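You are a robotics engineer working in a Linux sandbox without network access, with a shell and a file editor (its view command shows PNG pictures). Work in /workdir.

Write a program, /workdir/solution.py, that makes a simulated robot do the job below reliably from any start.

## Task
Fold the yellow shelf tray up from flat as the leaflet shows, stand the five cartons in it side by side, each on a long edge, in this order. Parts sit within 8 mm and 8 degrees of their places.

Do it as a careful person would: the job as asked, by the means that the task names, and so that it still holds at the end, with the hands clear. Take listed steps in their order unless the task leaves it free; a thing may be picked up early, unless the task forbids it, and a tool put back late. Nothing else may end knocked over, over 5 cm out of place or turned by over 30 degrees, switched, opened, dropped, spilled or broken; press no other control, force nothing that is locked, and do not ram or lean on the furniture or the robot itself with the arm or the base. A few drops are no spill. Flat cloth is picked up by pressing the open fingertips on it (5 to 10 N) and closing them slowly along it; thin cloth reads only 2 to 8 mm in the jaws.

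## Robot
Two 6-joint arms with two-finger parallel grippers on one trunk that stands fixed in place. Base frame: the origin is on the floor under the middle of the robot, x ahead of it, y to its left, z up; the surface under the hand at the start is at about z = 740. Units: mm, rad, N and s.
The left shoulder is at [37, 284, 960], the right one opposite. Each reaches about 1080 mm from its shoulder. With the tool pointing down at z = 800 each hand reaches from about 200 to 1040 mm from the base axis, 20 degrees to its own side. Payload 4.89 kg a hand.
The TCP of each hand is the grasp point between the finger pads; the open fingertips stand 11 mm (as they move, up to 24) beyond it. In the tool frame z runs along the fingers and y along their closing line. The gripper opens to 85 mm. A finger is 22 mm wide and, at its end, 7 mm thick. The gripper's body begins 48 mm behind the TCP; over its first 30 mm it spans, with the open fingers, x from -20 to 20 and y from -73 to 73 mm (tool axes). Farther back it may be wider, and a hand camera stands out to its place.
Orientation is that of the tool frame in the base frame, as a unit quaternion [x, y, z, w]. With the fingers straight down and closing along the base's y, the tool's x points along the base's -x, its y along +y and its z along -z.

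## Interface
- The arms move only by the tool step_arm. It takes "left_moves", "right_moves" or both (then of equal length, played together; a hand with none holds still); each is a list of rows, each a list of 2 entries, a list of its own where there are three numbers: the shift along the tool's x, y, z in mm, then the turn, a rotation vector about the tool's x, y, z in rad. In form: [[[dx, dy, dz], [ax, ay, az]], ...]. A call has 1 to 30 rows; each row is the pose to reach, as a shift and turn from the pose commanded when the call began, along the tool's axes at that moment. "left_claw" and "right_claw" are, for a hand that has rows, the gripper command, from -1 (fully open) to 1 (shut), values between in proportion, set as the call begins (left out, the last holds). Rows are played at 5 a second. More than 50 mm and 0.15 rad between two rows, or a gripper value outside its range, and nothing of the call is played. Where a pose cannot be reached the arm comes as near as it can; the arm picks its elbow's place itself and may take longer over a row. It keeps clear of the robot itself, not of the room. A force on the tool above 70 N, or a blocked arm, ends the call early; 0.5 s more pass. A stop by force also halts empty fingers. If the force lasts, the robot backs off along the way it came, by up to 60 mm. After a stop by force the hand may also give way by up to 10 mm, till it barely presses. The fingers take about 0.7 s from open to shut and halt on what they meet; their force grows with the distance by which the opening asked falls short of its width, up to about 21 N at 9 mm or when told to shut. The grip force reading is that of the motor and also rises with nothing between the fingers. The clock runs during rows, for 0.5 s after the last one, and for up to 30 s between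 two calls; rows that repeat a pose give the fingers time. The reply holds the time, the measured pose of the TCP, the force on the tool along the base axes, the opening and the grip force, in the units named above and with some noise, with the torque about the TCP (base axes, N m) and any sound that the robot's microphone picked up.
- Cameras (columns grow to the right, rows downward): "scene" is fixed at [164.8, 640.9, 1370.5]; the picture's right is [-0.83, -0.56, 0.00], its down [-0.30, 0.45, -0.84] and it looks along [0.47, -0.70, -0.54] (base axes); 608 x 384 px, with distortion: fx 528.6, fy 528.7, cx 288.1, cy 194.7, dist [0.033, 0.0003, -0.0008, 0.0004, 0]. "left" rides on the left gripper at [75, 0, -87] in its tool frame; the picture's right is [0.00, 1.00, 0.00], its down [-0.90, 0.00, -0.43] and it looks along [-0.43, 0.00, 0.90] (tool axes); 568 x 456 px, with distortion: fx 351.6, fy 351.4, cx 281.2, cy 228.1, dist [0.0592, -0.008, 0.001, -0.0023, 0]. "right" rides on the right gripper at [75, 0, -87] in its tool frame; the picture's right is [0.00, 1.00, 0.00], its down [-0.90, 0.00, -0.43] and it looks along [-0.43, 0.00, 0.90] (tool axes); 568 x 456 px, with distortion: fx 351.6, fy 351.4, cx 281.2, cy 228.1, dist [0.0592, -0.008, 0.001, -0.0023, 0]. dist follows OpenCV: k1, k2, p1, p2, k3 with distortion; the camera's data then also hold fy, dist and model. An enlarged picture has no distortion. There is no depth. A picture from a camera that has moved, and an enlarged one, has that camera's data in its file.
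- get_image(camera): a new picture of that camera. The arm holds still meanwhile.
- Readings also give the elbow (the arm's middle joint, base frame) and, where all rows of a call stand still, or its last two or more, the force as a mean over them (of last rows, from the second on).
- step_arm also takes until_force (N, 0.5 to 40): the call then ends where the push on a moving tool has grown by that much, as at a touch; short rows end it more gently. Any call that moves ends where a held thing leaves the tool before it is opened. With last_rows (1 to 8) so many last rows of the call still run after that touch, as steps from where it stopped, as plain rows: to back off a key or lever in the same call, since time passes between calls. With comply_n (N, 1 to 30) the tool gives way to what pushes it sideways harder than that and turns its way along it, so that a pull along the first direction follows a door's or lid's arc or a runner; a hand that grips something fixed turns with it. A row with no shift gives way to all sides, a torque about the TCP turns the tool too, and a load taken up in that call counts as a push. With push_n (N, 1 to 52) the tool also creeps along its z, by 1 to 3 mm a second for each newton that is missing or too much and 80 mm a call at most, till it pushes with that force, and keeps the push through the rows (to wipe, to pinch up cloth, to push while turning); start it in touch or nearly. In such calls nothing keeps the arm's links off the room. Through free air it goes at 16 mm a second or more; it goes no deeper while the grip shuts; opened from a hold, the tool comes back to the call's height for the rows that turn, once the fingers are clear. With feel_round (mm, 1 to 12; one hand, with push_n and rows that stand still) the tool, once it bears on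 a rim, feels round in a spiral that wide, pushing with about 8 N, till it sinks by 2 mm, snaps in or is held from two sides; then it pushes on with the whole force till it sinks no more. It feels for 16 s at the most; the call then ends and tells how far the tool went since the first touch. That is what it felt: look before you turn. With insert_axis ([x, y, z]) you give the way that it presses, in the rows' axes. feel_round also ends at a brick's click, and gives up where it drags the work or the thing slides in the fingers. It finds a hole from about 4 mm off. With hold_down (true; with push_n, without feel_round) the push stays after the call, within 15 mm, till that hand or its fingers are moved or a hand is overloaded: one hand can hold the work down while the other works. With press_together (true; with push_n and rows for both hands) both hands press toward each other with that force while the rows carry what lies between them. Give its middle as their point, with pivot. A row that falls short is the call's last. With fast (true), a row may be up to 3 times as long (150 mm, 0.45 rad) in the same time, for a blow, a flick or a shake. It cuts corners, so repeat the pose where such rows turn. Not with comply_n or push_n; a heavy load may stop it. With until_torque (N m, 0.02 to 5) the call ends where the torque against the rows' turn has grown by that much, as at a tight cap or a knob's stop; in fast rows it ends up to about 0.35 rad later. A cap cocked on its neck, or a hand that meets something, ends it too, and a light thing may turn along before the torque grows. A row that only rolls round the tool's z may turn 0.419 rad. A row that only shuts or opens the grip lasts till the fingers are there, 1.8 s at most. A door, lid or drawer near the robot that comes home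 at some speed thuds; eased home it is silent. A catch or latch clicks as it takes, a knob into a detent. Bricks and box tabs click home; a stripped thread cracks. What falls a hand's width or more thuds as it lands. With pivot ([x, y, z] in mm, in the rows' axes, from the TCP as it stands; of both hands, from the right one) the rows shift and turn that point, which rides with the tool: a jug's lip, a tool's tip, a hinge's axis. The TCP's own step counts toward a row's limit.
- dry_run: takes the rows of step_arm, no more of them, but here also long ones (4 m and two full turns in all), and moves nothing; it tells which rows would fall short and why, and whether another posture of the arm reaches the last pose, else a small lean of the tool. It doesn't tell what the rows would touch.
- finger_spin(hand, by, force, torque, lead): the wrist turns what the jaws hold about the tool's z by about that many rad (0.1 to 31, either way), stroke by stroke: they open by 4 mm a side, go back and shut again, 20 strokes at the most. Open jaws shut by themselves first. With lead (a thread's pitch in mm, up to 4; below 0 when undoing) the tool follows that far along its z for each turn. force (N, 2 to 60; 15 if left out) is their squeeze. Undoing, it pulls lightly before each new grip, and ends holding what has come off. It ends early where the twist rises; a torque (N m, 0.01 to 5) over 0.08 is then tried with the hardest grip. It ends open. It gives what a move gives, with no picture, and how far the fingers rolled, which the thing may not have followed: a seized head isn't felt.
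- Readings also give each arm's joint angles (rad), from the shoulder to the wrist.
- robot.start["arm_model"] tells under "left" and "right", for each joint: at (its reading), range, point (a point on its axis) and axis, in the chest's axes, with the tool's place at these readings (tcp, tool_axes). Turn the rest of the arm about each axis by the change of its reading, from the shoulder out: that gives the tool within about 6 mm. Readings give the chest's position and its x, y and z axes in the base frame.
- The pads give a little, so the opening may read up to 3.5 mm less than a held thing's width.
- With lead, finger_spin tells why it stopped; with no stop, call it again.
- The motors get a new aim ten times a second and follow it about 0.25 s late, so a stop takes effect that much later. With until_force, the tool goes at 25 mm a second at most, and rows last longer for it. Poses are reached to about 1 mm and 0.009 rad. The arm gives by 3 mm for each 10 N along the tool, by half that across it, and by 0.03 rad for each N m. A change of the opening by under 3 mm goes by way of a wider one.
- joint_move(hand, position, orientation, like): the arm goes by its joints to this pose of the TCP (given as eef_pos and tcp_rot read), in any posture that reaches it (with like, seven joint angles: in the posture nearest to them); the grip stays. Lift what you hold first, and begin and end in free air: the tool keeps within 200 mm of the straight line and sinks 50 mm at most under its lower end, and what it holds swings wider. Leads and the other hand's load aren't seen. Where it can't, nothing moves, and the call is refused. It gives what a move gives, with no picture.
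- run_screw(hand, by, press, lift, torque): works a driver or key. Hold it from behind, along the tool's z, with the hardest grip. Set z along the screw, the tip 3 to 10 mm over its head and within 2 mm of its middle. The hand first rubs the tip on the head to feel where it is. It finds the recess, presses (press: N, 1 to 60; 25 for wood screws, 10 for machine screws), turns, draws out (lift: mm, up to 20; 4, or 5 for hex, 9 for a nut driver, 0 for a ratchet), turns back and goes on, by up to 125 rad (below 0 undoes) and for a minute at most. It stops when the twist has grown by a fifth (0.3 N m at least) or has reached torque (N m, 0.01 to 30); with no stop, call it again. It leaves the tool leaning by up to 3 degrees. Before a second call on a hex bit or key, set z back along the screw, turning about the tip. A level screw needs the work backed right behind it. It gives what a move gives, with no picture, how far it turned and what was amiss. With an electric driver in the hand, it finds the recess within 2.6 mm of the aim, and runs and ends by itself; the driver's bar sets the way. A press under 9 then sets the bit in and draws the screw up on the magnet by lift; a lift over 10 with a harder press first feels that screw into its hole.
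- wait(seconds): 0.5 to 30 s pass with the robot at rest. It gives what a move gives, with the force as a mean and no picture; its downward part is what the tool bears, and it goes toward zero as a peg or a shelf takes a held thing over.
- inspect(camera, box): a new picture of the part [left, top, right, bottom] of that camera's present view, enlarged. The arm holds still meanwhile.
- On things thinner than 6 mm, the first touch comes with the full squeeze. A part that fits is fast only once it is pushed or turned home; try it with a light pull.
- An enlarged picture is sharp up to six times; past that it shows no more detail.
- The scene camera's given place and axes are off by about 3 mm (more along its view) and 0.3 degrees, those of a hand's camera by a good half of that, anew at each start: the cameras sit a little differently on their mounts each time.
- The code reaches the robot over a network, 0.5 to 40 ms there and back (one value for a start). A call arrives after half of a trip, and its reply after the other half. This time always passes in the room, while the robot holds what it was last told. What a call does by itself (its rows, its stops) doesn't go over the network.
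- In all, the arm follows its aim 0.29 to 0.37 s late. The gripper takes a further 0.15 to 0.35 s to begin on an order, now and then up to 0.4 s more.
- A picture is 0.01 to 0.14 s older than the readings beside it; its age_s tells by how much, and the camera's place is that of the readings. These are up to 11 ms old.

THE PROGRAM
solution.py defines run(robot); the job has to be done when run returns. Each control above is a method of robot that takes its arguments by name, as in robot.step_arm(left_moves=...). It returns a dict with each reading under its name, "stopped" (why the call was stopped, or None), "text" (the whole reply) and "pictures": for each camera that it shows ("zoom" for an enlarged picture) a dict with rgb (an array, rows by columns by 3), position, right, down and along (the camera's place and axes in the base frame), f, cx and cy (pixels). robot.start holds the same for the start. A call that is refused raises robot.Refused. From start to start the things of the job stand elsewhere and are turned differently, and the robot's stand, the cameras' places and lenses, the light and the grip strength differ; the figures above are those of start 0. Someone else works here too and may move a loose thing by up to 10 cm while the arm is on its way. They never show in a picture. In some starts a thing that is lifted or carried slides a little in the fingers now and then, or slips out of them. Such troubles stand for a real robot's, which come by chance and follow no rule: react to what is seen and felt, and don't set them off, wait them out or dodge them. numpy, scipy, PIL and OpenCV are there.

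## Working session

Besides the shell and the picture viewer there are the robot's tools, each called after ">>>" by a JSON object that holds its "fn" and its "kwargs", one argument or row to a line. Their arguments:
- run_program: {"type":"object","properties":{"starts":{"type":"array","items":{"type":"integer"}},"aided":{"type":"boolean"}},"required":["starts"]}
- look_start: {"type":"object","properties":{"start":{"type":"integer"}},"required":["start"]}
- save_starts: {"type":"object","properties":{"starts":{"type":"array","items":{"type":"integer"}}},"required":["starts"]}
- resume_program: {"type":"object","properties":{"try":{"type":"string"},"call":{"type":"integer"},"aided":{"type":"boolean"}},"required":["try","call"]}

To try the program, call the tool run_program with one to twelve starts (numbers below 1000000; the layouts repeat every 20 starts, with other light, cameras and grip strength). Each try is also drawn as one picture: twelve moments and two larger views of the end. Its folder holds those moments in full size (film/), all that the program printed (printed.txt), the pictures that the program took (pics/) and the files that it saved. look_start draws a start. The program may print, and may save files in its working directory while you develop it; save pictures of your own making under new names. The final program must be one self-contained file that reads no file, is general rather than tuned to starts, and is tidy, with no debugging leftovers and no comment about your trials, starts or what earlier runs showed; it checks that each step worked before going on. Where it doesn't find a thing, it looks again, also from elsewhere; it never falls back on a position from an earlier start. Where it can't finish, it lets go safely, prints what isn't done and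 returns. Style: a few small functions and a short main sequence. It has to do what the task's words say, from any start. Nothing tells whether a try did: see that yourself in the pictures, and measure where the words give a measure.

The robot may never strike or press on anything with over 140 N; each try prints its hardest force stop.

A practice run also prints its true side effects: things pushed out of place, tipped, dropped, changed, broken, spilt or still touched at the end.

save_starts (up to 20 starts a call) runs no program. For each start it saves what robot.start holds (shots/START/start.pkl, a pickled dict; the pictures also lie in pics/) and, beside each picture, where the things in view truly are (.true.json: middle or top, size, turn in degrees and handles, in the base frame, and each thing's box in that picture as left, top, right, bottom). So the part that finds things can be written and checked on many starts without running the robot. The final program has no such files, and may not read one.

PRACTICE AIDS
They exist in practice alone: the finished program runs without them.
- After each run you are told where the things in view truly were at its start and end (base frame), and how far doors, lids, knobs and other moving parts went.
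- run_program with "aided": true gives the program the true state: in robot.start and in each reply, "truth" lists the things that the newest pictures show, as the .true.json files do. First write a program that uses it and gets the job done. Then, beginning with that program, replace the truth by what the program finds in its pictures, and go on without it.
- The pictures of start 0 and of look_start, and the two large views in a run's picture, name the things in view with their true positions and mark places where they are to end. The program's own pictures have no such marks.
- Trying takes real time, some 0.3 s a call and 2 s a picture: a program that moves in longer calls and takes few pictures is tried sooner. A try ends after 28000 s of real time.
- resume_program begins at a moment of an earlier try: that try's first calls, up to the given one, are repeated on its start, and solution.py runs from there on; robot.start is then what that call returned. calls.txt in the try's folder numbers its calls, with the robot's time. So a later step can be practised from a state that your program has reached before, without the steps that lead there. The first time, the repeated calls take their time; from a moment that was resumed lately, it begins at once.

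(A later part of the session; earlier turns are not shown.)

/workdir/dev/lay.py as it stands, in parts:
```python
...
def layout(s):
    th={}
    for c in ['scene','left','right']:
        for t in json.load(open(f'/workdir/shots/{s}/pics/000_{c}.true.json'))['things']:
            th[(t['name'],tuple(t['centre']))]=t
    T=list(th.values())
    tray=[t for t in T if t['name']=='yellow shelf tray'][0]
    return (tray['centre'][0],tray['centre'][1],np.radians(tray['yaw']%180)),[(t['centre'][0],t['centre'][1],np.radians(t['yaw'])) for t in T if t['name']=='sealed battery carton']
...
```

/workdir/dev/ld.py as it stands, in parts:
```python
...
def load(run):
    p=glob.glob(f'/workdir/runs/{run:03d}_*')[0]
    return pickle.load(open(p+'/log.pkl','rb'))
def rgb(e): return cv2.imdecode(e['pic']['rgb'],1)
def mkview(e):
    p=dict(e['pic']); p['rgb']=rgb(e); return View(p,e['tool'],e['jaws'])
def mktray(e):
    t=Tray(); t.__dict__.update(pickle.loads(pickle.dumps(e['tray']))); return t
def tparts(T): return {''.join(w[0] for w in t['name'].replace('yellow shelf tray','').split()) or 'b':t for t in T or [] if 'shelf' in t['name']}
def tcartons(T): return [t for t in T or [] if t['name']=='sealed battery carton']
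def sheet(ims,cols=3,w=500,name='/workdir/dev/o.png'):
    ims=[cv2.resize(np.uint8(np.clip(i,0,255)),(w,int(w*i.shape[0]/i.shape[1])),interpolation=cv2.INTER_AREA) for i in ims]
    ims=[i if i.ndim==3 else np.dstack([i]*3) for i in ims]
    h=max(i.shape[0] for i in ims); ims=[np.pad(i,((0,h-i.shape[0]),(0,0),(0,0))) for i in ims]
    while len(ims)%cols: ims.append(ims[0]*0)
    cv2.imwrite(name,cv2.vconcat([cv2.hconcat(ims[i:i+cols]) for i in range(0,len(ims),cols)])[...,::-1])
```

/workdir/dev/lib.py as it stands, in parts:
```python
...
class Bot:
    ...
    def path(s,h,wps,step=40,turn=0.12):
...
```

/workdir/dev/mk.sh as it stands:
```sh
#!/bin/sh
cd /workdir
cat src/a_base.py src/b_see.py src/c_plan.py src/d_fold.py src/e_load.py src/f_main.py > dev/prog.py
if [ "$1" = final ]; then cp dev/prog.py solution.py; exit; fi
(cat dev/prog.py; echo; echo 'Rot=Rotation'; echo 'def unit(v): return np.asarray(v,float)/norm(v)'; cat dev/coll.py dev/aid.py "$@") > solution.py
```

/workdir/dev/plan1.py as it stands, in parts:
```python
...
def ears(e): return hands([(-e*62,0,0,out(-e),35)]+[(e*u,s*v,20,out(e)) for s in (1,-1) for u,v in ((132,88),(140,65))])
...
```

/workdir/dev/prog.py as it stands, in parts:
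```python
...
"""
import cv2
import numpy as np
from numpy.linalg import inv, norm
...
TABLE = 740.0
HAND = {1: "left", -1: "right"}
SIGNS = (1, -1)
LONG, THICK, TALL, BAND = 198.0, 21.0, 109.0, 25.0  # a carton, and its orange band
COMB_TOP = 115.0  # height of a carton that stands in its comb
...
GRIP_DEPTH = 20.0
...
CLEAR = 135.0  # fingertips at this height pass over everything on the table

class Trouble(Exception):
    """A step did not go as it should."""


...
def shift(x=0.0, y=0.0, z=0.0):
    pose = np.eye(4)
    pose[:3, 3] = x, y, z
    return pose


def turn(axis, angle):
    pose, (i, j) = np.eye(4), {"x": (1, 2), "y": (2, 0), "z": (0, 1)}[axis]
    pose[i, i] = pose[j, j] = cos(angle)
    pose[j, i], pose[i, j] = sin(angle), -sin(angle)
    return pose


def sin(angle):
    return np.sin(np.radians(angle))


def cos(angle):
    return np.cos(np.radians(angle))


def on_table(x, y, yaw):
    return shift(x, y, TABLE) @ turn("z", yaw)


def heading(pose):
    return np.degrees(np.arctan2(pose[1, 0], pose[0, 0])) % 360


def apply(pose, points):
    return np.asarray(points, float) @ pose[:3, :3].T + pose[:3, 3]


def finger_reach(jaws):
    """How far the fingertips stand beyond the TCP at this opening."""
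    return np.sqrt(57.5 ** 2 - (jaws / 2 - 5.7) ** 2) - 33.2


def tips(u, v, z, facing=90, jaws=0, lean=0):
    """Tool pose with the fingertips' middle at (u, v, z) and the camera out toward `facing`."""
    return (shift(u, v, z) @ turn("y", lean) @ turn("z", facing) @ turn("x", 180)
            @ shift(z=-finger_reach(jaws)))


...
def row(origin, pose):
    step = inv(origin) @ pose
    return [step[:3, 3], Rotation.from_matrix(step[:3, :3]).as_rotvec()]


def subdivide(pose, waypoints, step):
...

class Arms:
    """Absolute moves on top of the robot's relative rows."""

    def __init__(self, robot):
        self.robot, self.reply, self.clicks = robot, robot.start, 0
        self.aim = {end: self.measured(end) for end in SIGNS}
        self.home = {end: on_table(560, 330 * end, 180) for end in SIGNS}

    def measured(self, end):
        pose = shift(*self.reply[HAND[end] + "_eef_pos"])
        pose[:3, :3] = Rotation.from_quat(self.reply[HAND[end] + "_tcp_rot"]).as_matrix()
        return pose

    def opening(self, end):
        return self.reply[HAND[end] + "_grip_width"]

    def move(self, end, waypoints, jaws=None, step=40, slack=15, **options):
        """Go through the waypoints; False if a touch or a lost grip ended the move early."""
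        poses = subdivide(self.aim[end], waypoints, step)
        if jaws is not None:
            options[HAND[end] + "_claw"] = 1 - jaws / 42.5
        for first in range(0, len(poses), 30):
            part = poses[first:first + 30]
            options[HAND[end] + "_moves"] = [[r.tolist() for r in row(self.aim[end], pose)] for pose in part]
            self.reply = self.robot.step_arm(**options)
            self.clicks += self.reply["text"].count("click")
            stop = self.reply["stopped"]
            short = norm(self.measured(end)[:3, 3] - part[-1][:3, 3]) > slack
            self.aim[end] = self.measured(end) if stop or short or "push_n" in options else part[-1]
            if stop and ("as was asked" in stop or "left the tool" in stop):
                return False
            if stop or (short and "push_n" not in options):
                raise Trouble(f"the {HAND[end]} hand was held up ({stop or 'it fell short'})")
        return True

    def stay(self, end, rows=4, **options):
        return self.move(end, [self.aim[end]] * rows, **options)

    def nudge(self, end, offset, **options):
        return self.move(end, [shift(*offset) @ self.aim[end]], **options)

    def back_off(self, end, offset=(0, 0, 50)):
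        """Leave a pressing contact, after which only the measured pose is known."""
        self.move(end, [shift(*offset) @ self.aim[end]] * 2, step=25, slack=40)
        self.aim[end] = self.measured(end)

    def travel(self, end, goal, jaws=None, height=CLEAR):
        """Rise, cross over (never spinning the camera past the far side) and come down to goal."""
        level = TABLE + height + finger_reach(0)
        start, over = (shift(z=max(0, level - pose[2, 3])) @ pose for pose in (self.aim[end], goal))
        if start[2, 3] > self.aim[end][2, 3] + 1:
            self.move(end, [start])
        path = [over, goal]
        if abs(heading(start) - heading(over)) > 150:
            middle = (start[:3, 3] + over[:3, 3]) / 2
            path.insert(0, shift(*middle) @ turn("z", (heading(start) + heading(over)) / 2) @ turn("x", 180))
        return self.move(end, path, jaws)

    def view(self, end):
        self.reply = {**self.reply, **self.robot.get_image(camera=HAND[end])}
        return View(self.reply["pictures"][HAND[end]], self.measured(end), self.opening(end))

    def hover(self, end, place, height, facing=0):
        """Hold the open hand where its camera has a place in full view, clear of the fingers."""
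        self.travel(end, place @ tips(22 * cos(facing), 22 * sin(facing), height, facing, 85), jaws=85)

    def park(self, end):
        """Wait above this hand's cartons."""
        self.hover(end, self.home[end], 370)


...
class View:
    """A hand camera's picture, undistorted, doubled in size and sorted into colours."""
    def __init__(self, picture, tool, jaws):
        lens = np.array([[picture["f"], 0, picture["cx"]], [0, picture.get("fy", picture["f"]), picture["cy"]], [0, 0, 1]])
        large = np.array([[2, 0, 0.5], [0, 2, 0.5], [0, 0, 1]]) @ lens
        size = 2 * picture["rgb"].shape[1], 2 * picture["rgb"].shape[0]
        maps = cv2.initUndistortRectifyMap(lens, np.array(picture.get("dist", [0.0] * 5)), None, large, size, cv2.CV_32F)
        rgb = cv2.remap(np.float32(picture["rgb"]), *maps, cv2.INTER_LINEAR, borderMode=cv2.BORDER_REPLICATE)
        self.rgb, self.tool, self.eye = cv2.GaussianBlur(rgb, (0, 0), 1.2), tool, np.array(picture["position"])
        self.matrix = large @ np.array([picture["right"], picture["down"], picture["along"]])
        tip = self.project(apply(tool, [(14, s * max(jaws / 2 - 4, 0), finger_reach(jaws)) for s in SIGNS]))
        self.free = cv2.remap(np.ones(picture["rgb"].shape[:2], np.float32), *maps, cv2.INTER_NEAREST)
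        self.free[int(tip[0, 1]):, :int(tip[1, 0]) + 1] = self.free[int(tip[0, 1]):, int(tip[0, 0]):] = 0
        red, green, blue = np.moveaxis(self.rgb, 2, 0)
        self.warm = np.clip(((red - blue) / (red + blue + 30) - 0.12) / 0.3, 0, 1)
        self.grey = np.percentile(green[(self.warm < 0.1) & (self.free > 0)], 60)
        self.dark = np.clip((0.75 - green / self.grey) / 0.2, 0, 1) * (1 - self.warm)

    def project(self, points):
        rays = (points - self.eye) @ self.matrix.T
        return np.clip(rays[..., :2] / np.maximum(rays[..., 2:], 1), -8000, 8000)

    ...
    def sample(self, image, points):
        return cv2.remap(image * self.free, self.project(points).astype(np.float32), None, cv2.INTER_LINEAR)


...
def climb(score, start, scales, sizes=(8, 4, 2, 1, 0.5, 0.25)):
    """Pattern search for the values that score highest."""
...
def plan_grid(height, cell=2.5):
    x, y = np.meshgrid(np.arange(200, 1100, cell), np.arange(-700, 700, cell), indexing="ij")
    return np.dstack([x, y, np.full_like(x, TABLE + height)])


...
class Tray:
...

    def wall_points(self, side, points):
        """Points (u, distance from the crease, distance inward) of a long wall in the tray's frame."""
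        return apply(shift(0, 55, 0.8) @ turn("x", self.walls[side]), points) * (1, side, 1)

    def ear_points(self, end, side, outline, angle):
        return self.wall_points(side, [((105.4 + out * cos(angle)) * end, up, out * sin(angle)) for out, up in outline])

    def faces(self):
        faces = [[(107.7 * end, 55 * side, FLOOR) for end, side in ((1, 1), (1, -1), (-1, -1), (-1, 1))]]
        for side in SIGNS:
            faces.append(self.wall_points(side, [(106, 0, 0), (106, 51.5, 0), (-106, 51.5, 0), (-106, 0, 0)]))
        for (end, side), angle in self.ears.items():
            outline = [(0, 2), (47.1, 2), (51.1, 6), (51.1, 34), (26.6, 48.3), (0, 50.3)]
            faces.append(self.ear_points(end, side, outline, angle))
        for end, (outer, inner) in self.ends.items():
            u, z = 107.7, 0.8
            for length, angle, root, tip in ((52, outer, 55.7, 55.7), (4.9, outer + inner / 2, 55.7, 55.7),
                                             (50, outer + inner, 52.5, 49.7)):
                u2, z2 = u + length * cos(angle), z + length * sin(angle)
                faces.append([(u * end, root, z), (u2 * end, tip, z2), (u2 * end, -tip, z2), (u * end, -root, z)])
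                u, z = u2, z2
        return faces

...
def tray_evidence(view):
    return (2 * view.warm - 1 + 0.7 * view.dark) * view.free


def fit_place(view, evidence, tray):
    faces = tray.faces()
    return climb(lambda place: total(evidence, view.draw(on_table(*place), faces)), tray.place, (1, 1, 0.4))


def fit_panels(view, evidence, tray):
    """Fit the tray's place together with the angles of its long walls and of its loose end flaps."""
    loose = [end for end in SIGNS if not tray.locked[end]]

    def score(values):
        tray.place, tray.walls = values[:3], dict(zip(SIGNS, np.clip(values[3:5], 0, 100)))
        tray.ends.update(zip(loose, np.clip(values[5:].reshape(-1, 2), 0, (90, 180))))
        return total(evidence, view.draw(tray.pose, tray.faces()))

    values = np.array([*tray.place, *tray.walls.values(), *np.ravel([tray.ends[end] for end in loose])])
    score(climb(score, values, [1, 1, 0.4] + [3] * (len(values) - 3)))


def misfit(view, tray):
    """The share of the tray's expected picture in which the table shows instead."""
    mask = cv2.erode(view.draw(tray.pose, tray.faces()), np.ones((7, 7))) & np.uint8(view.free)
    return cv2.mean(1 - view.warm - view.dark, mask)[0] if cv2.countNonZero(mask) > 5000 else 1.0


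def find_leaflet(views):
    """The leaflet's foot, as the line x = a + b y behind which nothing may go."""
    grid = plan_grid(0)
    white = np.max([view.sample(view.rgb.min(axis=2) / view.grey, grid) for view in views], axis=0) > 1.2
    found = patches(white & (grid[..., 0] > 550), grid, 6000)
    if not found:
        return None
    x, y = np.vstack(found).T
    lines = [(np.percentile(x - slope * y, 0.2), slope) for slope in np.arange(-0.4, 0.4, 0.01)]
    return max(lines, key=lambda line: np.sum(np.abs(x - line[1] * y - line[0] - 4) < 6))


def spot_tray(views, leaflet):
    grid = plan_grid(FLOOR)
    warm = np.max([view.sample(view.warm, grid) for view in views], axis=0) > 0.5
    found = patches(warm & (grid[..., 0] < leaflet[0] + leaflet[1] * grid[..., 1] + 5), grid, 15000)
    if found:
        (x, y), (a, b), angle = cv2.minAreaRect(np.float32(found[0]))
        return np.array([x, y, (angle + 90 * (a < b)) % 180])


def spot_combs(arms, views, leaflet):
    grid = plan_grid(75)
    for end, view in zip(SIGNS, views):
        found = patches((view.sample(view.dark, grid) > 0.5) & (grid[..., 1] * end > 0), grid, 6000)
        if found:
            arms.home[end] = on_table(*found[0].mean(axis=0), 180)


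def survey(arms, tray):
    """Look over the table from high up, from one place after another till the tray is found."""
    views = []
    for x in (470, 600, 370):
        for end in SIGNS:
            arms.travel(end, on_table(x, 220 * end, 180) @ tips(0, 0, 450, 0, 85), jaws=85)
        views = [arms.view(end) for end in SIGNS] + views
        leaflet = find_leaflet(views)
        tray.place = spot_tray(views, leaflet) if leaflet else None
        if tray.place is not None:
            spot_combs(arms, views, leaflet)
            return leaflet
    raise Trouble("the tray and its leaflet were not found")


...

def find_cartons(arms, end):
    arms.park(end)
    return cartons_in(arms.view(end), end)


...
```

View /workdir/runs/025_start7/film.png

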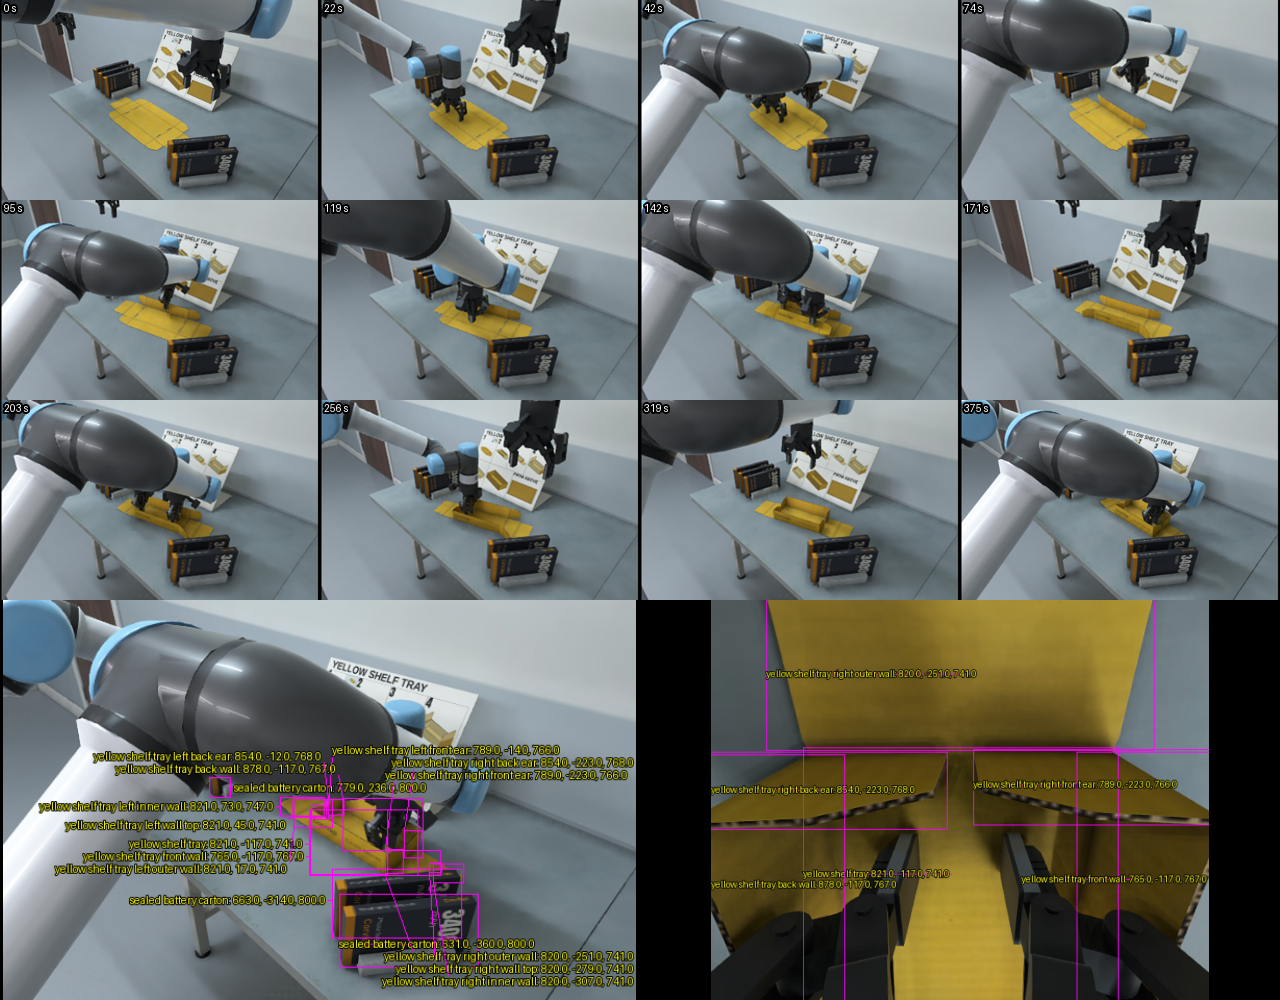

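```bash
cd /workdir; tail -22 runs/025_start7/calls.txt | tr '\n' ';'; cat dev/e6.py; grep -n "def peel" -A22 dev/lib.py dev/e*.py | head -60
```

```text
153 336.4 s step_arm;154 337.5 s step_arm;155 338.9 s step_arm;156 342.4 s step_arm;157 342.4 s get_image;158 344.0 s step_arm;159 347.8 s step_arm;160 347.8 s get_image;161 349.4 s step_arm;162 350.8 s step_arm;163 353.2 s step_arm;164 357.9 s step_arm;165 357.9 s get_image;166 359.5 s step_arm;167 361.4 s step_arm;168 362.3 s step_arm;169 364.2 s step_arm;170 366.8 s step_arm;171 370.3 s wait;172 371.6 s step_arm;173 372.9 s step_arm;174 374.6 s step_arm;def run(robot):
    b=Bot(robot)
    F=Frame([707,-23],np.radians(89)); h='left';e=s=1;R=tool(F,0)
    b.cmd[h]=(b.cmd[h][0],R)
    def to(pts,step=7): b.play({h:b.path(h,[(F.p(e*70,s*v,24+z),R) for v,z in pts],step=step)})
    up=[(116,2),(113,12),(107,24),(98,33),(85,38),(66,38),(52,36),(42,33)]
    to(up);show(b,'bent')
    for dwell in (0,0,0,10,30,90):
        to([(52,36),(38,30)]);show(b,'bent')
        for i in range(0,dwell,10): robot.wait(seconds=10)
        if dwell: robot.wait(seconds=1)
        to([(52,36),(100,36)],15);show(b,f'dwell {dwell}')
    robot.wait(seconds=30);show(b,'later')
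    for v,z in ((36,27),(34,24),(32,21),(31,18),(30,16),(30,14)):
        to([(52,36),(42,31),(v,z)]);print(st(b,h,F),end='');show(b,'bent')
        to([(42,31),(52,36),(100,36)],15);show(b,'   rest')
dev/lib.py:125:def peel(b,h,F,edge,out,R,force,angle):
dev/lib.py-126-    edge=np.array(edge,float); out=np.array(out,float)
dev/lib.py-127-    at=lambda d,z: F.p(*(edge+out*d),z)
dev/lib.py-128-    b.go(h,at(16.5,18),step=2.5,until_force=2)
dev/lib.py-129-    z=F.inv(b.cmd[h][0])[2]
dev/lib.py-130-    b.go(h,at(10,z))
dev/lib.py-131-    o=F.R@np.r_[out,0]; ax=(-R.T@o).round(3).tolist()
dev/lib.py-132-    b.play({h:[b.cmd[h]]*6},push_n=force,insert_axis=ax);print(st(b,h,F),st(b,OTHER[h],F))
dev/lib.py-133-    p=b.cmd[h][0]
dev/lib.py-134-    arc=lambda a: 51.5*(o*np.cos(np.radians(a+3))+[0,0,np.sin(np.radians(a))])
dev/lib.py-135-    b.play({h:[(p+arc(a)-arc(0),R) for a in np.linspace(0,angle,10)[1:]]},push_n=force,insert_axis=ax);print(st(b,h,F));show(b,'')
dev/lib.py-136-    b.r.wait(seconds=3)
dev/lib.py-137-    lift_off(b,h,o*28+[0,0,-8]); show(b,'rest')
dev/lib.py-138-def long_wall(b,F,s,h):
dev/lib.py-139-    e=1 if h=='left' else -1; o=OTHER[h]; R=tool(F,0)
dev/lib.py-140-    travel(b,{o:(F.p(-e*56,-s*28,tipz(85)+8),R),h:(F.p(e*25,s*123,24+8),R)},{o:-1,h:1},top=740+130)
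dev/lib.py-141-    press(b,o,35)
dev/lib.py-142-    peel(b,h,F,(e*25,s*106.5),(0,s),R,13,36)
dev/lib.py-143-    follow(b,h,F,[(e*70,s*124,2)],R,step=20)
dev/lib.py-144-    pts=[(e*70,s*v,z) for v,z in [(116,2),(113,12),(107,24),(98,33),(85,38),(66,38),(52,36),(42,31),(34,24),(30,16)]]
dev/lib.py-145-    follow(b,h,F,pts,R);print(st(b,h,F));show(b,'')
dev/lib.py-146-    b.r.wait(seconds=10)
dev/lib.py-147-    follow(b,h,F,pts[::-1][:5]+[(e*70,s*90,45)],R,step=10)
```

```bash
cd /workdir; sed -n 148,237p dev/lib.py | cut -c1-260
```

```text
    lift_off(b,o)
    return show(b,'released')
def hold_across(b,F,h,p,R,w=1):
    e=1 if h=='left' else -1; o=OTHER[h]
    travel(b,{o:(F.p(-e*62,0,tipz(35)+8),tool(F,e*np.pi/2)),h:(p,R)},{o:claw(35),h:w},top=740+140)
    press(b,o,30)
def ears(b,F,h):
    e=1 if h=='left' else -1; R=tool(F,-e*np.pi/2)
    hold_across(b,F,h,F.p(e*135,0,24+70),R)
    for s in (1,-1):
        pts=[(e*u,s*v,15) for u,v in [(132,88),(140,65),(138,45),(128,29),(113,21),(98,20),(85,26)]]
        follow(b,h,F,[(e*132,s*88,70),pts[0]],R,step=30)
        follow(b,h,F,pts,R);print(st(b,h,F));show(b,'ear',(h,))
        b.r.wait(seconds=10)
        follow(b,h,F,pts[::-1][:4]+[(e*132,s*25,70)],R,step=12);show(b,'ear rest',(h,))
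    lift_off(b,OTHER[h])
def ang(b,label,e):
    T=truths(b); k='left ' if e>0 else 'right '
    g=lambda n: T[n].get('now') if n in T else None
    print(label,'o/t/i',g(k+'outer wall'),g(k+'wall top'),g(k+'inner wall'),'ears',g(k+'front ear'),g(k+'back ear'),'walls',g('front wall'),g('back wall'),T['base']['centre'][:2] if 'base' in T else '')
def die(F,e,O,th,w):
    th=np.radians(th); n=np.array([np.cos(th),-np.sin(th)]); d=np.array([-np.sin(th),-np.cos(th)])
    u,z=np.array(O)-n*w/2-d*tipz(max(w,7))
    return F.p(e*u,0,z),F.R@Rot.from_euler('y',e*th).as_matrix()@F.R.T@tool(F,0)
def end_wall(b,F,h):
    e=1 if h=='left' else -1; R=tool(F,e*np.pi/2); R2=tool(F,0)
    hold_across(b,F,h,F.p(e*231,0,24+8),R)
    peel(b,h,F,(e*214.5,0),(e,0),R,6,55)
    follow(b,h,F,[(e*232,0,2)],R,step=20)
    for pts in ([(211,2),(205,10),(197,19),(185,25),(161,30)],[(152,42),(141,51)],[(127,58),(112,62)]):
        follow(b,h,F,[(e*(u+11),0,z) for u,z in pts],R);ang(b,st(b,h,F),e)
    follow(b,h,F,[(e*121,0,62)],R2);ang(b,'spun',e)
    C=np.array([113,62.]); w=40
    O=lambda th: C+(w+6.5)*np.array([np.cos(np.radians(th)),-np.sin(np.radians(th))])
    b.play({h:b.path(h,[die(F,e,O(0),0,w)],step=8)},{h:claw(w)});ang(b,'open',e)
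    for wp in ([(O(t),t) for t in (7,14,21,28,35)],[((110,37),35)],[((110,37),t) for t in (28,21,14,7,0)],[((110,24),0)]):
        b.play({h:b.path(h,[die(F,e,o,t,w) for o,t in wp],step=7)});ang(b,st(b,h,F),e)
    for w2,z in ((30,22),(21,12),(13,12),(6,12)):
        b.play({h:b.path(h,[die(F,e,(109.5 if w2>6 else 108.5,z),0,w2)],step=3)},{h:claw(w2) if w2>9 else 1});ang(b,st(b,h,F),e)
    b.play({h:[b.cmd[h]]*10},push_n=22);ang(b,st(b,h,F),e)
    b.play({h:[b.cmd[h]]*3},{h:claw(22)})
    lift_off(b,h,np.array([0,0,60]))
    b.go(h,F.p(e*102,0,24+60),R2,claw=1)
    b.go(h,F.p(e*102,0,24+48),step=2.5,until_force=3)
    b.play({h:[b.cmd[h]]*6},push_n=10);ang(b,st(b,h,F),e)
    lift_off(b,h)
    lift_off(b,OTHER[h])
def sounds(b): return [l for l in b.last['text'].split('\n') if 'sound' in l.lower() or 'click' in l.lower()]
def carry(b,F,G,h,s=1):
    e=1 if h=='left' else -1; psi=-e*np.pi/2
    travel(b,{h:(F.p(0,s*57,30+tipz(0)-10),tool(F,psi)),OTHER[h]:(np.array([500,-e*330,990.]),down())},{h:claw(40)},top=740+140)
    b.play({h:[b.cmd[h]]*4},{h:1}); print('grip',st(b,h,F))
    b.play({h:b.path(h,[(b.cmd[h][0]+[0,0,4],None),(G.p(0,s*57,48),tool(G,psi)),(G.p(0,s*57,44),None)],step=25,turn=.08)}); print(st(b,h,G))
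    b.play({h:[b.cmd[h]]*4},{h:claw(40)})
    b.go(h,b.cmd[h][0]+[0,0,70])
def start(robot):
    b=Bot(robot)
    for k in b.cmd:
        p,R=b.cmd[k]; b.cmd[k]=(p,down(np.arctan2(-R[0,1],R[1,1])))
    return b,frame_of(show(b,'start'))
def zoom(b,h,P,half=60):
    c=b.pic(h); d=np.asarray(P)-c['position']; x=c['cx']+c['f']*(d@c['right'])/(d@c['along']); y=c['cy']+c['f']*(d@c['down'])/(d@c['along'])
    b.r.inspect(camera=h,box=[int(x-half),int(y-half*.5),int(x+half),int(y+half*.5)])

def things(b,cams,name):
    out={}
    for c in cams:
        b.pic(c)
        for t in b.last2['truth']:
            if t['name']==name: out[tuple(t['centre'])]=t
    return list(out.values())
def put_carton(b,h,t,k,depth=18):
    e=1 if h=='left' else -1
    C=Frame(t['centre'],np.radians((t['yaw']+90)%180-90)); R=tool(C,np.pi/2)
    z=115-depth+tipz(21)
    travel(b,{h:(C.p(0,0,z),R)},{h:claw(42)},top=740+190)
    b.play({h:[b.cmd[h]]*4},{h:1}); print('grip',st(b,h,C))
    b.go(h,C.p(0,0,z+35),step=12);b.go(h,C.p(0,0,z+135));b.play({h:[b.cmd[h]]*4});print('weight',b.last[h+'_mean force'])
    F=frame_of(truths(b,('scene',h,OTHER[h]))); R=tool(F,np.pi/2)
    v=-54.2+10.5+21.2*k; H=109-depth+tipz(21)
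    b.play({h:spin_path(b,h,F.p(0,v+5,H+135),R,30)})
    b.go(h,F.p(0,v+5,H+60))
    if k==4: b.go(h,F.p(0,v,H+60),step=2)
    ok=b.go(h,F.p(0,v+(5 if k<4 else 0),H+depth+4),step=5,until_force=4);print(k,'down',ok,st(b,h,F))
    b.go(h,F.p(0,v-1.5,H+depth+4),step=2);print('side',st(b,h,F))
    b.go(h,F.p(0,v,H+(depth+4 if k else 1.6)),step=4)
    b.play({h:[b.cmd[h]]*5},{h:claw(25)})
    b.go(h,b.cmd[h][0]+[0,0,60])
    F=frame_of(truths(b,('scene',h)))
    print('tray',F.c,[(np.round(F.inv(t['centre']),1).tolist(),t['yaw'],t['tilt']) for t in things(b,(h,),'sealed battery carton') if np.linalg.norm(F.inv(t['centre'])[:2])<80])
```

```bash
cd /workdir; cat > /tmp/t.py <<'E'
import sys; sys.path.insert(0,'/workdir/dev')
from ld import *
L=load(25)
for i,e in enumerate(L): print(i,e['label'],e['up'],e['end'],round(e['clock']),end=' | ')
I=[i for i,e in enumerate(L) if e['label']=='find_tray']
C=[i for i,e in enumerate(L) if e['label']=='find_cartons']
sheet([rgb(L[i]) for i in (I[4],I[5],C[0],C[1])],2,568)
E
python /tmp/t.py
```

```text
0 survey run 1 4 | 1 survey run -1 4 | 2 find_tray find_tray -1 11 | 3 find_cartons run 1 13 | 4 find_cartons run -1 16 | 5 take_station hold_floor 1 20 | 6 take_station peel -1 30 | 7 find_tray find_tray -1 76 | 8 find_cartons make_room 1 78 | 9 find_cartons make_room -1 82 | 10 take_station carry_tray -1 89 | 11 find_tray find_tray -1 103 | 12 take_station hold_floor 1 110 | 13 take_station peel -1 119 | 14 find_tray find_tray -1 166 | 15 find_cartons make_room 1 168 | 16 find_cartons make_room -1 171 | 17 take_station hold_floor -1 176 | 18 take_station fold_ears 1 186 | 19 take_station fold_ears 1 210 | 20 find_tray find_tray -1 242 | 21 find_cartons make_room 1 244 | 22 find_cartons make_room -1 246 | 23 take_station hold_floor 1 251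 | 24 take_station fold_ears -1 261 | 25 take_station fold_ears -1 285 | 26 find_tray find_tray -1 317 | 27 find_cartons make_room 1 319 | 28 find_cartons make_room -1 321 | 29 take_station carry_tray -1 328 | 30 find_tray find_tray -1 342 | 31 take_station hold_floor -1 348 | 32 take_station peel 1 358 | 
```

View /workdir/dev/o.png

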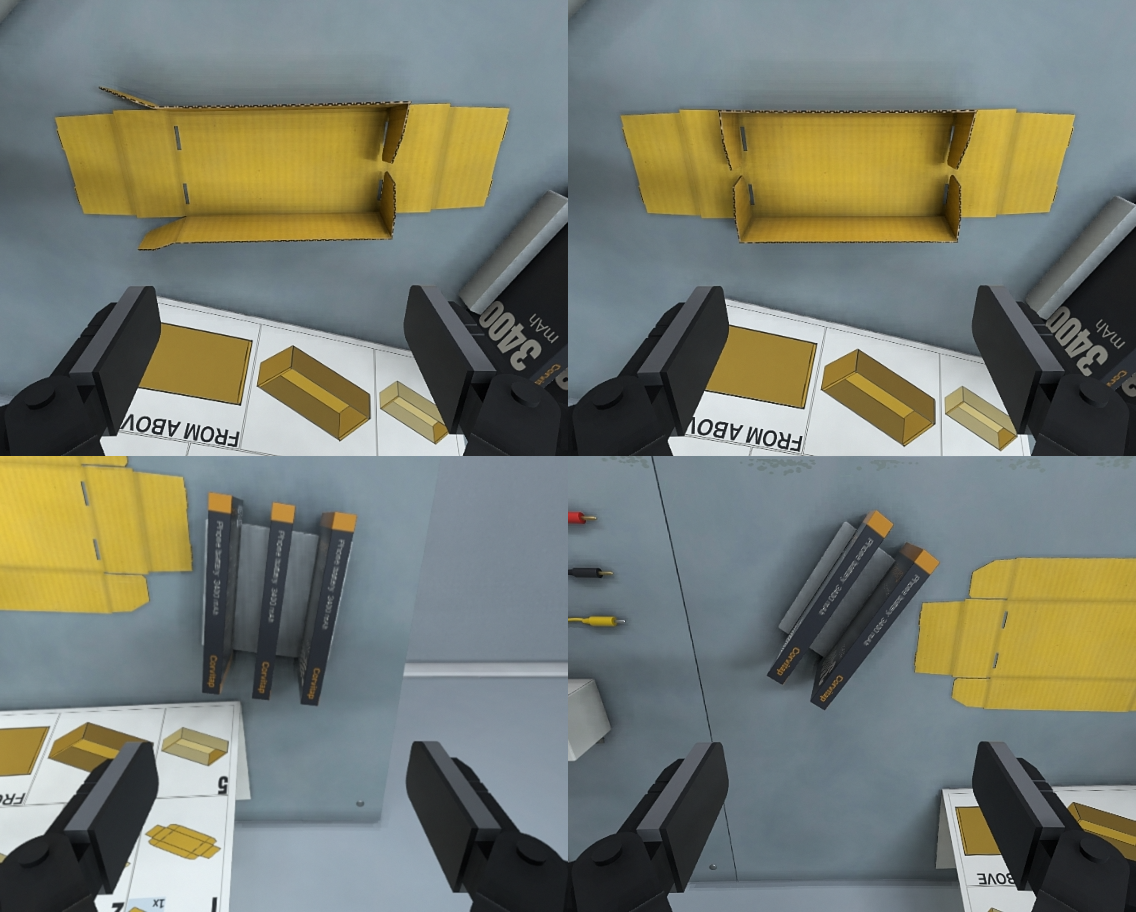

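```bash
cd /workdir; cat > /tmp/t.py <<'E'
import sys; sys.path.insert(0,'/workdir/dev')
from lay import *
for s in range(20):
    t,c=layout(s); c=np.array(c); L=c[c[:,1]>t[1]]; R=c[c[:,1]<t[1]]
    f=lambda a: f"{len(a)} ({a[:,0].mean():.0f},{a[:,1].mean():.0f}) {np.degrees(a[0,2]):.0f}"
    print(s,f"tray ({t[0]:.0f},{t[1]:.0f}) {np.degrees(t[2]):.0f}",'|',f(L),'|',f(R))
from ld import *
L=load(25)
for i,pts in ((3,[(220,47),(283,57),(343,66),(238,50),(322,72),(100,80),(283,130),(240,130),(255,150),(400,100),(215,180)]),(20,[(300,160),(300,228),(390,135),(450,150),(160,238)])):
    im=rgb(L[i]); print([im[y,x].tolist() for x,y in pts])
E
python /tmp/t.py
```

```text
0 tray (591,-39) 103 | 3 (688,277) -33 | 2 (647,-438) -2
1 tray (479,-46) 95 | 3 (561,398) 24 | 2 (612,-312) 20
2 tray (605,-3) 115 | 3 (634,311) 23 | 2 (516,-276) -4
3 tray (548,3) 54 | 3 (432,342) 9 | 2 (440,-380) -33
4 tray (586,-168) 126 | 3 (621,143) -38 | 2 (534,-448) -13
5 tray (653,11) 64 | 3 (731,366) 23 | 2 (626,-338) -12
6 tray (589,5) 49 | 3 (540,425) -31 | 2 (568,-273) 3
7 tray (706,-24) 89 | 3 (786,292) -8 | 2 (647,-337) -35
8 tray (519,55) 43 | 3 (551,364) 15 | 2 (596,-256) -8
9 tray (583,-76) 42 | 3 (594,332) -33 | 2 (584,-314) 22
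10 tray (652,-161) 61 | 3 (699,264) 30 | 2 (699,-407) 8
11 tray (616,107) 65 | 3 (630,418) 9 | 2 (522,-192) -10
12 tray (766,-43) 39 | 3 (727,247) 9 | 2 (729,-415) -27
13 tray (568,-68) 63 | 3 (601,333) 23 | 2 (606,-380) -32
14 tray (674,-13) 47 | 3 (634,348) 24 | 2 (642,-323) -1
15 tray (569,-9) 112 | 3 (554,306) -22 | 2 (621,-312) 39
16 tray (572,64) 64 | 3 (659,380) 1 | 2 (522,-236) 17
17 tray (561,-139) 57 | 3 (568,273) 17 | 2 (624,-386) 25
18 tray (532,-80) 82 | 3 (565,272) 25 | 2 (563,-410) 11
19 tray (615,-15) 114 | 3 (666,330) 35 | 2 (525,-331) 13
[[192, 142, 56], [193, 143, 62], [190, 140, 61], [80, 88, 95], [59, 67, 72], [193, 168, 72], [49, 56, 64], [87, 95, 101], [84, 92, 96], [129, 149, 158], [40, 44, 49]]
[[189, 159, 55], [180, 145, 49], [78, 54, 7], [195, 167, 62], [139, 109, 36]]
```

```bash
cd /workdir; python - <<'E'
p='src/a_base.py'; s=open(p).read()
old=s[s.index('class Arms:'):]
new='''class Arms:
    """Absolute moves on top of the robot's relative rows."""

    def __init__(self, robot):
        self.robot, self.reply, self.clicks = robot, robot.start, 0
        self.aim = {end: self.measured(end) for end in SIGNS}
        self.home = {end: on_table(620, 340 * end, 180) for end in SIGNS}
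        self.holding = {end: False for end in SIGNS}

    def measured(self, end):
        pose = shift(*self.reply[HAND[end] + "_eef_pos"])
        pose[:3, :3] = Rotation.from_quat(self.reply[HAND[end] + "_tcp_rot"]).as_matrix()
        return pose

    def opening(self, end):
        return self.reply[HAND[end] + "_grip_width"]

    def move(self, end, waypoints, jaws=None, step=40, slack=15, **options):
        """Go through the waypoints; False if the touch asked for by until_force came first."""
        if jaws is not None:
            options[HAND[end] + "_claw"], self.holding[end] = 1 - jaws / 42.5, False
        poses = subdivide(self.aim[end], waypoints, step)
        while poses:
            part = poses[:30]
            options[HAND[end] + "_moves"] = [[r.tolist() for r in row(self.aim[end], pose)] for pose in part]
            self.reply = self.robot.step_arm(**options)
            self.clicks += self.reply["text"].count("click")
            stop = self.reply["stopped"] or ""
            short = norm(self.measured(end)[:3, 3] - part[-1][:3, 3])
            self.aim[end] = self.measured(end) if stop or short > 15 or "push_n" in options else part[-1]
            if self.holding[end] and ("left the tool" in stop or self.opening(end) < 0.5):
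                self.holding[end] = False
                raise Trouble(f"what the {HAND[end]} hand held has slipped out")
            if "as was asked" in stop:
                return False
            if "left the tool" in stop:
                played = re.search(r"row (\\d+)", stop)
                poses = subdivide(self.aim[end], poses[int(played[1]) - 1 if played else len(part):], step)
            elif stop or (short > slack and "push_n" not in options):
                raise Trouble(f"the {HAND[end]} hand was held up ({stop or 'it fell short'})")
            else:
                poses = poses[30:]
        return True

    def stay(self, end, rows=4, **options):
        return self.move(end, [self.aim[end]] * rows, **options)

    def nudge(self, end, offset, **options):
        return self.move(end, [shift(*offset) @ self.aim[end]], **options)

    def grip(self, end, least, most, thing):
        self.stay(end, jaws=0)
        if not least < self.opening(end) < most:
            raise Trouble(f"the {HAND[end]} hand missed the {thing}")
        self.holding[end] = True

    def back_off(self, end, offset=(0, 0, 50)):
        """Leave a pressing contact, after which only the measured pose is known."""
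        self.move(end, [shift(*offset) @ self.aim[end]] * 2, step=25, slack=40)
        self.aim[end] = self.measured(end)

    def travel(self, end, goal, jaws=None, slack=15):
        """Rise, cross over (never spinning the camera past the far side) and come down to goal."""
        level = TABLE + CLEAR + finger_reach(0) + (TALL - GRIP_DEPTH) * self.holding[end]
        start, over = (shift(z=max(0, level - pose[2, 3])) @ pose for pose in (self.aim[end], goal))
        if start[2, 3] > self.aim[end][2, 3] + 1:
            self.move(end, [start], slack=40)
        path = [over, goal]
        if abs(heading(start) - heading(over)) > 150:
            middle = (start[:3, 3] + over[:3, 3]) / 2
            path.insert(0, shift(*middle) @ turn("z", (heading(start) + heading(over)) / 2) @ turn("x", 180))
        self.move(end, path, jaws, slack=slack)

    def view(self, end):
        self.reply = {**self.reply, **self.robot.get_image(camera=HAND[end])}
        return View(self.reply["pictures"][HAND[end]], self.measured(end), self.opening(end))

    def hover(self, end, place, height, facing=0):
        """Hold the hand where its camera has a place in full view, clear of the fingers."""
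        goal = place @ tips(22 * cos(facing), 22 * sin(facing), height, facing, 85)
        if not np.allclose(goal, self.aim[end], atol=0.01):
            self.travel(end, goal, None if self.holding[end] else 85, slack=150)

    def park(self, end):
        """Wait above this hand's cartons."""
        self.hover(end, self.home[end], 370)
'''
s=s.replace(old,new).replace('import cv2\n','import re\n\nimport cv2\n')
open(p,'w').write(s)

p='src/b_see.py'; s=open(p).read()
old=s[s.index('        red, green, blue = np.moveaxis'):s.index('    def project(')]
new='''        red, green, blue = np.moveaxis(self.rgb, 2, 0)
        self.warm = np.clip(((red - blue) / (red + blue + 30) - 0.12) / 0.3, 0, 1)
        self.grey = np.percentile(green[(self.warm < 0.1) & (self.free > 0)], 60)
        self.dark = np.clip((0.75 - green / self.grey) / 0.2, 0, 1) * (1 - self.warm)
        self.layers = np.dstack([self.warm, self.dark, green / self.grey, self.free]) * self.free[..., None]

'''
s=s.replace(old,new)
s=s.replace("cv2.remap(image * self.free, self.project(points).astype(np.float32), None, cv2.INTER_LINEAR)","cv2.remap(image, self.project(points).astype(np.float32), None, cv2.INTER_LINEAR)")
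s=s.replace("view.sample(view.rgb.min(axis=2) / view.grey, grid)","view.sample(view.free * view.rgb.min(axis=2) / view.grey, grid)")
s=s.replace("view.sample(view.warm, grid)","view.sample(view.free * view.warm, grid)")
old=s[s.index('def spot_combs'):s.index('def survey')]
s=s.replace(old,'').replace("            spot_combs(arms, views, leaflet)\n","")
s=s.replace('''def misfit(''','''def fit_rims(view, tray):
    """Measure standing walls and ears by their cut top edges, which show as thin dark lines."""
    red = view.rgb[..., 0]
    lines = view.free * (1 - red / (cv2.morphologyEx(red, cv2.MORPH_CLOSE, np.ones((9, 9))) + 1))

    def best(angles, edge):
        darkness = view.sample(lines, apply(tray.pose, [edge(angle) for angle in angles])).mean(axis=1)
        return angles[np.argmax(darkness)]

    for side in (side for side in SIGNS if tray.walls[side] > 60):
        rim = [(u, 51.5, 0) for u in range(-95, 96)]
        tray.walls[side] = best(np.arange(60, 105, 0.5), lambda angle: tray.wall_points(side, rim, angle))
        rim = [(out, np.interp(out, (0, 26.6, 51.1), (50.3, 48.3, 34))) for out in range(5, 50)]
        for end in (end for end in SIGNS if not tray.locked[end]):
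            tray.ears[end, side] = best(np.arange(-55, 125), lambda angle: tray.ear_points(end, side, rim, angle))


def misfit(''')
s=s.replace('''    def wall_points(self, side, points):''','''    def wall_points(self, side, points, angle):''')
s=s.replace('''turn("x", self.walls[side]), points)''','''turn("x", angle), points)''')
s=s.replace('''        return self.wall_points(side, [((105.4 + out * cos(angle)) * end, up, out * sin(angle)) for out, up in outline])''','''        points = [((105.4 + out * cos(angle)) * end, up, out * sin(angle)) for out, up in outline]
        return self.wall_points(side, points, self.walls[side])''')
s=s.replace('''        for side in SIGNS:
            faces.append(self.wall_points(side, [(106, 0, 0), (106, 51.5, 0), (-106, 51.5, 0), (-106, 0, 0)]))''','''        for side, angle in self.walls.items():
            faces.append(self.wall_points(side, [(106, 0, 0), (106, 51.5, 0), (-106, 51.5, 0), (-106, 0, 0)], angle))''')
s=s.replace('''            fit_panels(view, evidence, tray)
''','''            fit_panels(view, evidence, tray)
            fit_rims(view, tray)
''')
old=s[s.index('def find_cartons'):]
new='''def carton_match(view, poses, gap):
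    """How well the top of a carton at each pose fits the picture; gap is the slack at its edges."""
    def look(xs, ys):
        points = np.array([(x, y, 0, 1) for x in xs for y in ys])
        return np.moveaxis(view.sample(view.layers, (points @ np.swapaxes(poses, 1, 2))[..., :3]), 2, 0)

    along, across, line = np.linspace(-96, 96, 65), np.linspace(-8, 8, 5), LONG / 2 - BAND
    _, dark, _, seen = look(along[along < line - 3], across)
    match = dark.sum(axis=1) / np.maximum(seen.sum(axis=1), 80)
    match *= np.maximum(look([line + gap], across)[0] - look([line - gap], across)[0], 0).mean(axis=1) ** 0.5
    for side in SIGNS:
        inner, outer = look(along, [side * (THICK / 2 - gap)]), look(along, [side * (THICK / 2 + gap)])
        seen = inner[3] * outer[3] > 0.99
        match *= np.sum(seen * np.abs(inner[2] - outer[2]) ** 0.5, axis=1) / np.maximum(seen.sum(axis=1), 15)
    return match


def refine_carton(view, pose, gaps, scales):
    """Fit a carton's pose; scales are the steps in x, y, z, yaw and pitch, 0 where it is known."""
    moved = lambda v: pose @ shift(*v[:3]) @ turn("z", v[3]) @ turn("y", v[4])
    values = np.zeros(5)
    for gap in gaps:
        values = climb(lambda v: carton_match(view, moved(v)[None], gap)[0], values, scales, np.multiply(gap, (2, 1, 0.5, 0.2)))
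    return moved(values), carton_match(view, moved(values)[None], gaps[0])[0]


def cartons_in(view, home):
    """The poses of the cartons that stand in a comb near home."""
    grid = plan_grid(COMB_TOP)
    near = norm(grid[..., :2] - home[:2, 3], axis=2) < 330
    warm, dark = np.moveaxis(view.sample(view.layers, grid)[..., :2], 2, 0)
    bands = grid[near & (cv2.erode(warm, np.ones((3, 3))) > 0.5) & (cv2.dilate(dark, np.ones((13, 13))) > 0.5)]
    poses = []
    for yaw in range(126, 236, 2) if len(bands) else ():
        spine = np.outer(np.linspace(-170, -18, 9), (cos(yaw), sin(yaw), 0))
        _, dark, _, seen = view.sample(view.layers, bands[:30000, None] + spine).sum(axis=1).T
        poses += [shift(*band) @ turn("z", yaw) @ shift((BAND - LONG) / 2) for band in bands[:30000][dark > np.maximum(0.7 * seen, 3)]]
    poses, found = np.reshape(poses, (-1, 4, 4)), []
    match = np.concatenate([carton_match(view, poses[i:i + 5000], 2.5) for i in range(0, len(poses), 5000)] + [[]])
    while len(poses) and match.max() > MATCH / 2:
        pose, quality = refine_carton(view, poses[match.argmax()], (2.5, 1.2), (1, 1, 0, 0.5, 0))
        if quality > MATCH:
            found.append(pose)
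        offsets = apply(inv(poses[match.argmax()]), poses[:, :3, 3])
        apart = (np.abs(offsets[:, 1]) > 38) | (np.abs(offsets[:, 0]) > LONG)
        poses, match = poses[apart], match[apart]
    return found


def find_cartons(arms, tray):
    """The cartons that still stand in each hand's comb, sought from one place after another."""
    found, homes = {end: [] for end in SIGNS}, dict(arms.home)
    for ahead, aside in ((0, 0), (-120, 0), (130, 0), (0, 130)):
        for end in SIGNS:
            arms.hover(end, shift(ahead, aside * end) @ homes[end], 370)
            seen = [pose for pose in cartons_in(arms.view(end), homes[end]) if norm(pose[:2, 3] - tray.place[:2]) > 100]
            if seen and len(seen) >= len(found[end]):
                found[end], arms.home[end] = seen, on_table(*np.mean(seen, axis=0)[:2, 3], 180)
        if len(found[1]) + len(found[-1]) + tray.cartons >= 5:
            break
    return found
'''
s=s.replace(old,new)
open(p,'w').write(s)
p='src/a_base.py'; s=open(p).read()
s=s.replace('''

class Trouble''','''MATCH = 0.08  # the least fit of a carton to a picture that counts


class Trouble''',1)
open(p,'w').write(s)
E
dev/mk.sh; cat > /tmp/t.py <<'E'
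import sys; sys.path.insert(0,'/workdir/dev')
from ld import *
import prog
L=load(25)
for i,e in enumerate(L):
    if e['label']=='find_tray':
        v=mkview(e); t=mktray(e); t0=time.time(); ev=tray_evidence(v); t.place=fit_place(v,ev,t); fit_panels(v,ev,t); t1=time.time(); fit_rims(v,t)
        print(i,round(t1-t0,1),round(time.time()-t1,1),t.place,{k:float(x) for k,x in t.walls.items()},[int(x) for x in t.ears.values()],round(misfit(v,t),3),{k:x.get('now') for k,x in tparts(e['truth']).items() if abs(x.get('now',0))>3})
    if e['label'] in ('find_cartons','survey') and i<10:
        v=mkview(e); t0=time.time(); C=cartons_in(v,on_table(700,330*e['end'],180))
        print(i,round(time.time()-t0,1),[(c[:2,3].round(1).tolist(),round(heading(c)-180,1),round(float(carton_match(v,c[None],2.5)[0]),2)) for c in C])
E
python /tmp/t.py
```

```text
0 0.9 [([785.0, 347.5], np.float64(-7.8), 0.2), ([770.3, 236.1], np.float64(-7.8), 0.28), ([777.7, 292.1], np.float64(-8.0), 0.14)]
1 0.4 [([654.7, -310.1], np.float64(-35.4), 0.23), ([622.9, -355.0], np.float64(-35.4), 0.23)]
2 0.6 0.0 [706.4 -24.9  88.8] {1: 0.0, -1: 0.0} [0, 0, 0, 0] 0.009 {}
3 0.7 [([767.3, 237.5], np.float64(-7.6), 0.18), ([781.8, 348.0], np.float64(-7.7), 0.2), ([773.8, 287.6], np.float64(-12.3), 0.09)]
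4 0.2 [([641.0, -325.1], np.float64(-49.6), 0.08)]
7 0.4 0.1 [706.9 -25.9  88.5] {1: 0.0, -1: 90.5} [0, -23, 0, -23] 0.009 {'bw': 91.5, 'rbe': -22.8, 'lbe': -22.8}
8 0.5 [([767.2, 237.1], np.float64(-7.5), 0.18), ([774.4, 292.5], np.float64(-7.6), 0.19), ([780.2, 336.6], np.float64(-8.5), 0.09)]
9 0.2 []
11 0.4 0.1 [758.6 -54.6 107.9] {1: 0.0, -1: 89.0} [0, -22, 0, -23] 0.008 {'bw': 89.9, 'rbe': -22.7, 'lbe': -22.7}
14 0.5 0.2 [761.1 -55.4 108.1] {1: 90.5, -1: 89.0} [-19, -22, -19, -23] 0.012 {'fw': 90.7, 'bw': 89.8, 'lfe': -19.6, 'rfe': -19.6, 'lbe': -22.7, 'rbe': -22.7}
20 0.5 0.2 [761.4 -55.4 109.2] {1: 79.5, -1: 82.0} [97, 116, -20, -22] 0.006 {'fw': 79.9, 'bw': 83.0, 'lfe': 97.1, 'lbe': 90.9, 'rfe': -19.5, 'rbe': -22.7}
26 0.7 0.3 [762.6 -56.1 108.9] {1: 83.5, -1: 83.5} [97, 117, 88, 87] 0.006 {'fw': 83.5, 'bw': 84.6, 'lfe': 97.1, 'rfe': 88.3, 'lbe': 90.9, 'rbe': 87.7}
30 0.4 0.2 [ 820.6 -117.6   89.8] {1: 92.5, -1: 83.5} [97, 91, 87, 87] 0.009 {'fw': 89.8, 'bw': 84.6, 'lfe': 97.1, 'rfe': 88.2, 'lbe': 90.8, 'rbe': 87.6}
```

```bash
cd /workdir; cat > /tmp/t.py <<'E'
import sys; sys.path.insert(0,'/workdir/dev')
from ld import *
L=load(25); ims=[]
X,Y=np.meshgrid(np.arange(-125,125,.25),np.arange(-20,20,.25)); G=np.dstack([X,Y,0*X])
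for i in (3,4,0):
    e=L[i]; v=mkview(e)
    for t in tcartons(e['truth']):
        if t['centre'][1]*e['end']<0: continue
        P=on_table(*t['centre'][:2],t['yaw']+180)@shift(z=115); im=v.sample(v.rgb,apply(P,G)); d=v.sample(v.dark,apply(P,G))
        for x in (-99,74,99): im[:12,int((x+125)*4)]=255; im[-12:,int((x+125)*4)]=255
        for y in (-10.5,10.5): im[int((y+20)*4),:60]=255; im[int((y+20)*4),-60:]=255
        ims+=[im,d*255]; print(i,v.grey,[round(float(carton_match(v,(P@shift(dx))[None],2.5)[0]),2) for dx in range(0,16,2)])
sheet(ims,2,620)
E
python /tmp/t.py
```

```text
3 139.36491 [0.0, 0.0, 0.0, 0.0, 0.0, 0.15, 0.18, 0.15]
3 139.36491 [0.0, 0.0, 0.0, 0.0, 0.06, 0.17, 0.18, 0.12]
3 139.36491 [0.0, 0.0, 0.0, 0.0, 0.01, 0.16, 0.18, 0.13]
4 128.47252 [0.0, 0.0, 0.0, 0.0, 0.11, 0.13, 0.1, 0.02]
4 128.47252 [0.0, 0.0, 0.0, 0.0, 0.16, 0.2, 0.19, 0.06]
0 158.73468 [0.0, 0.0, 0.0, 0.1, 0.17, 0.19, 0.13, 0.06]
0 158.73468 [0.0, 0.0, 0.01, 0.09, 0.12, 0.12, 0.07, 0.03]
0 158.73468 [0.0, 0.0, 0.0, 0.15, 0.23, 0.24, 0.15, 0.06]
```

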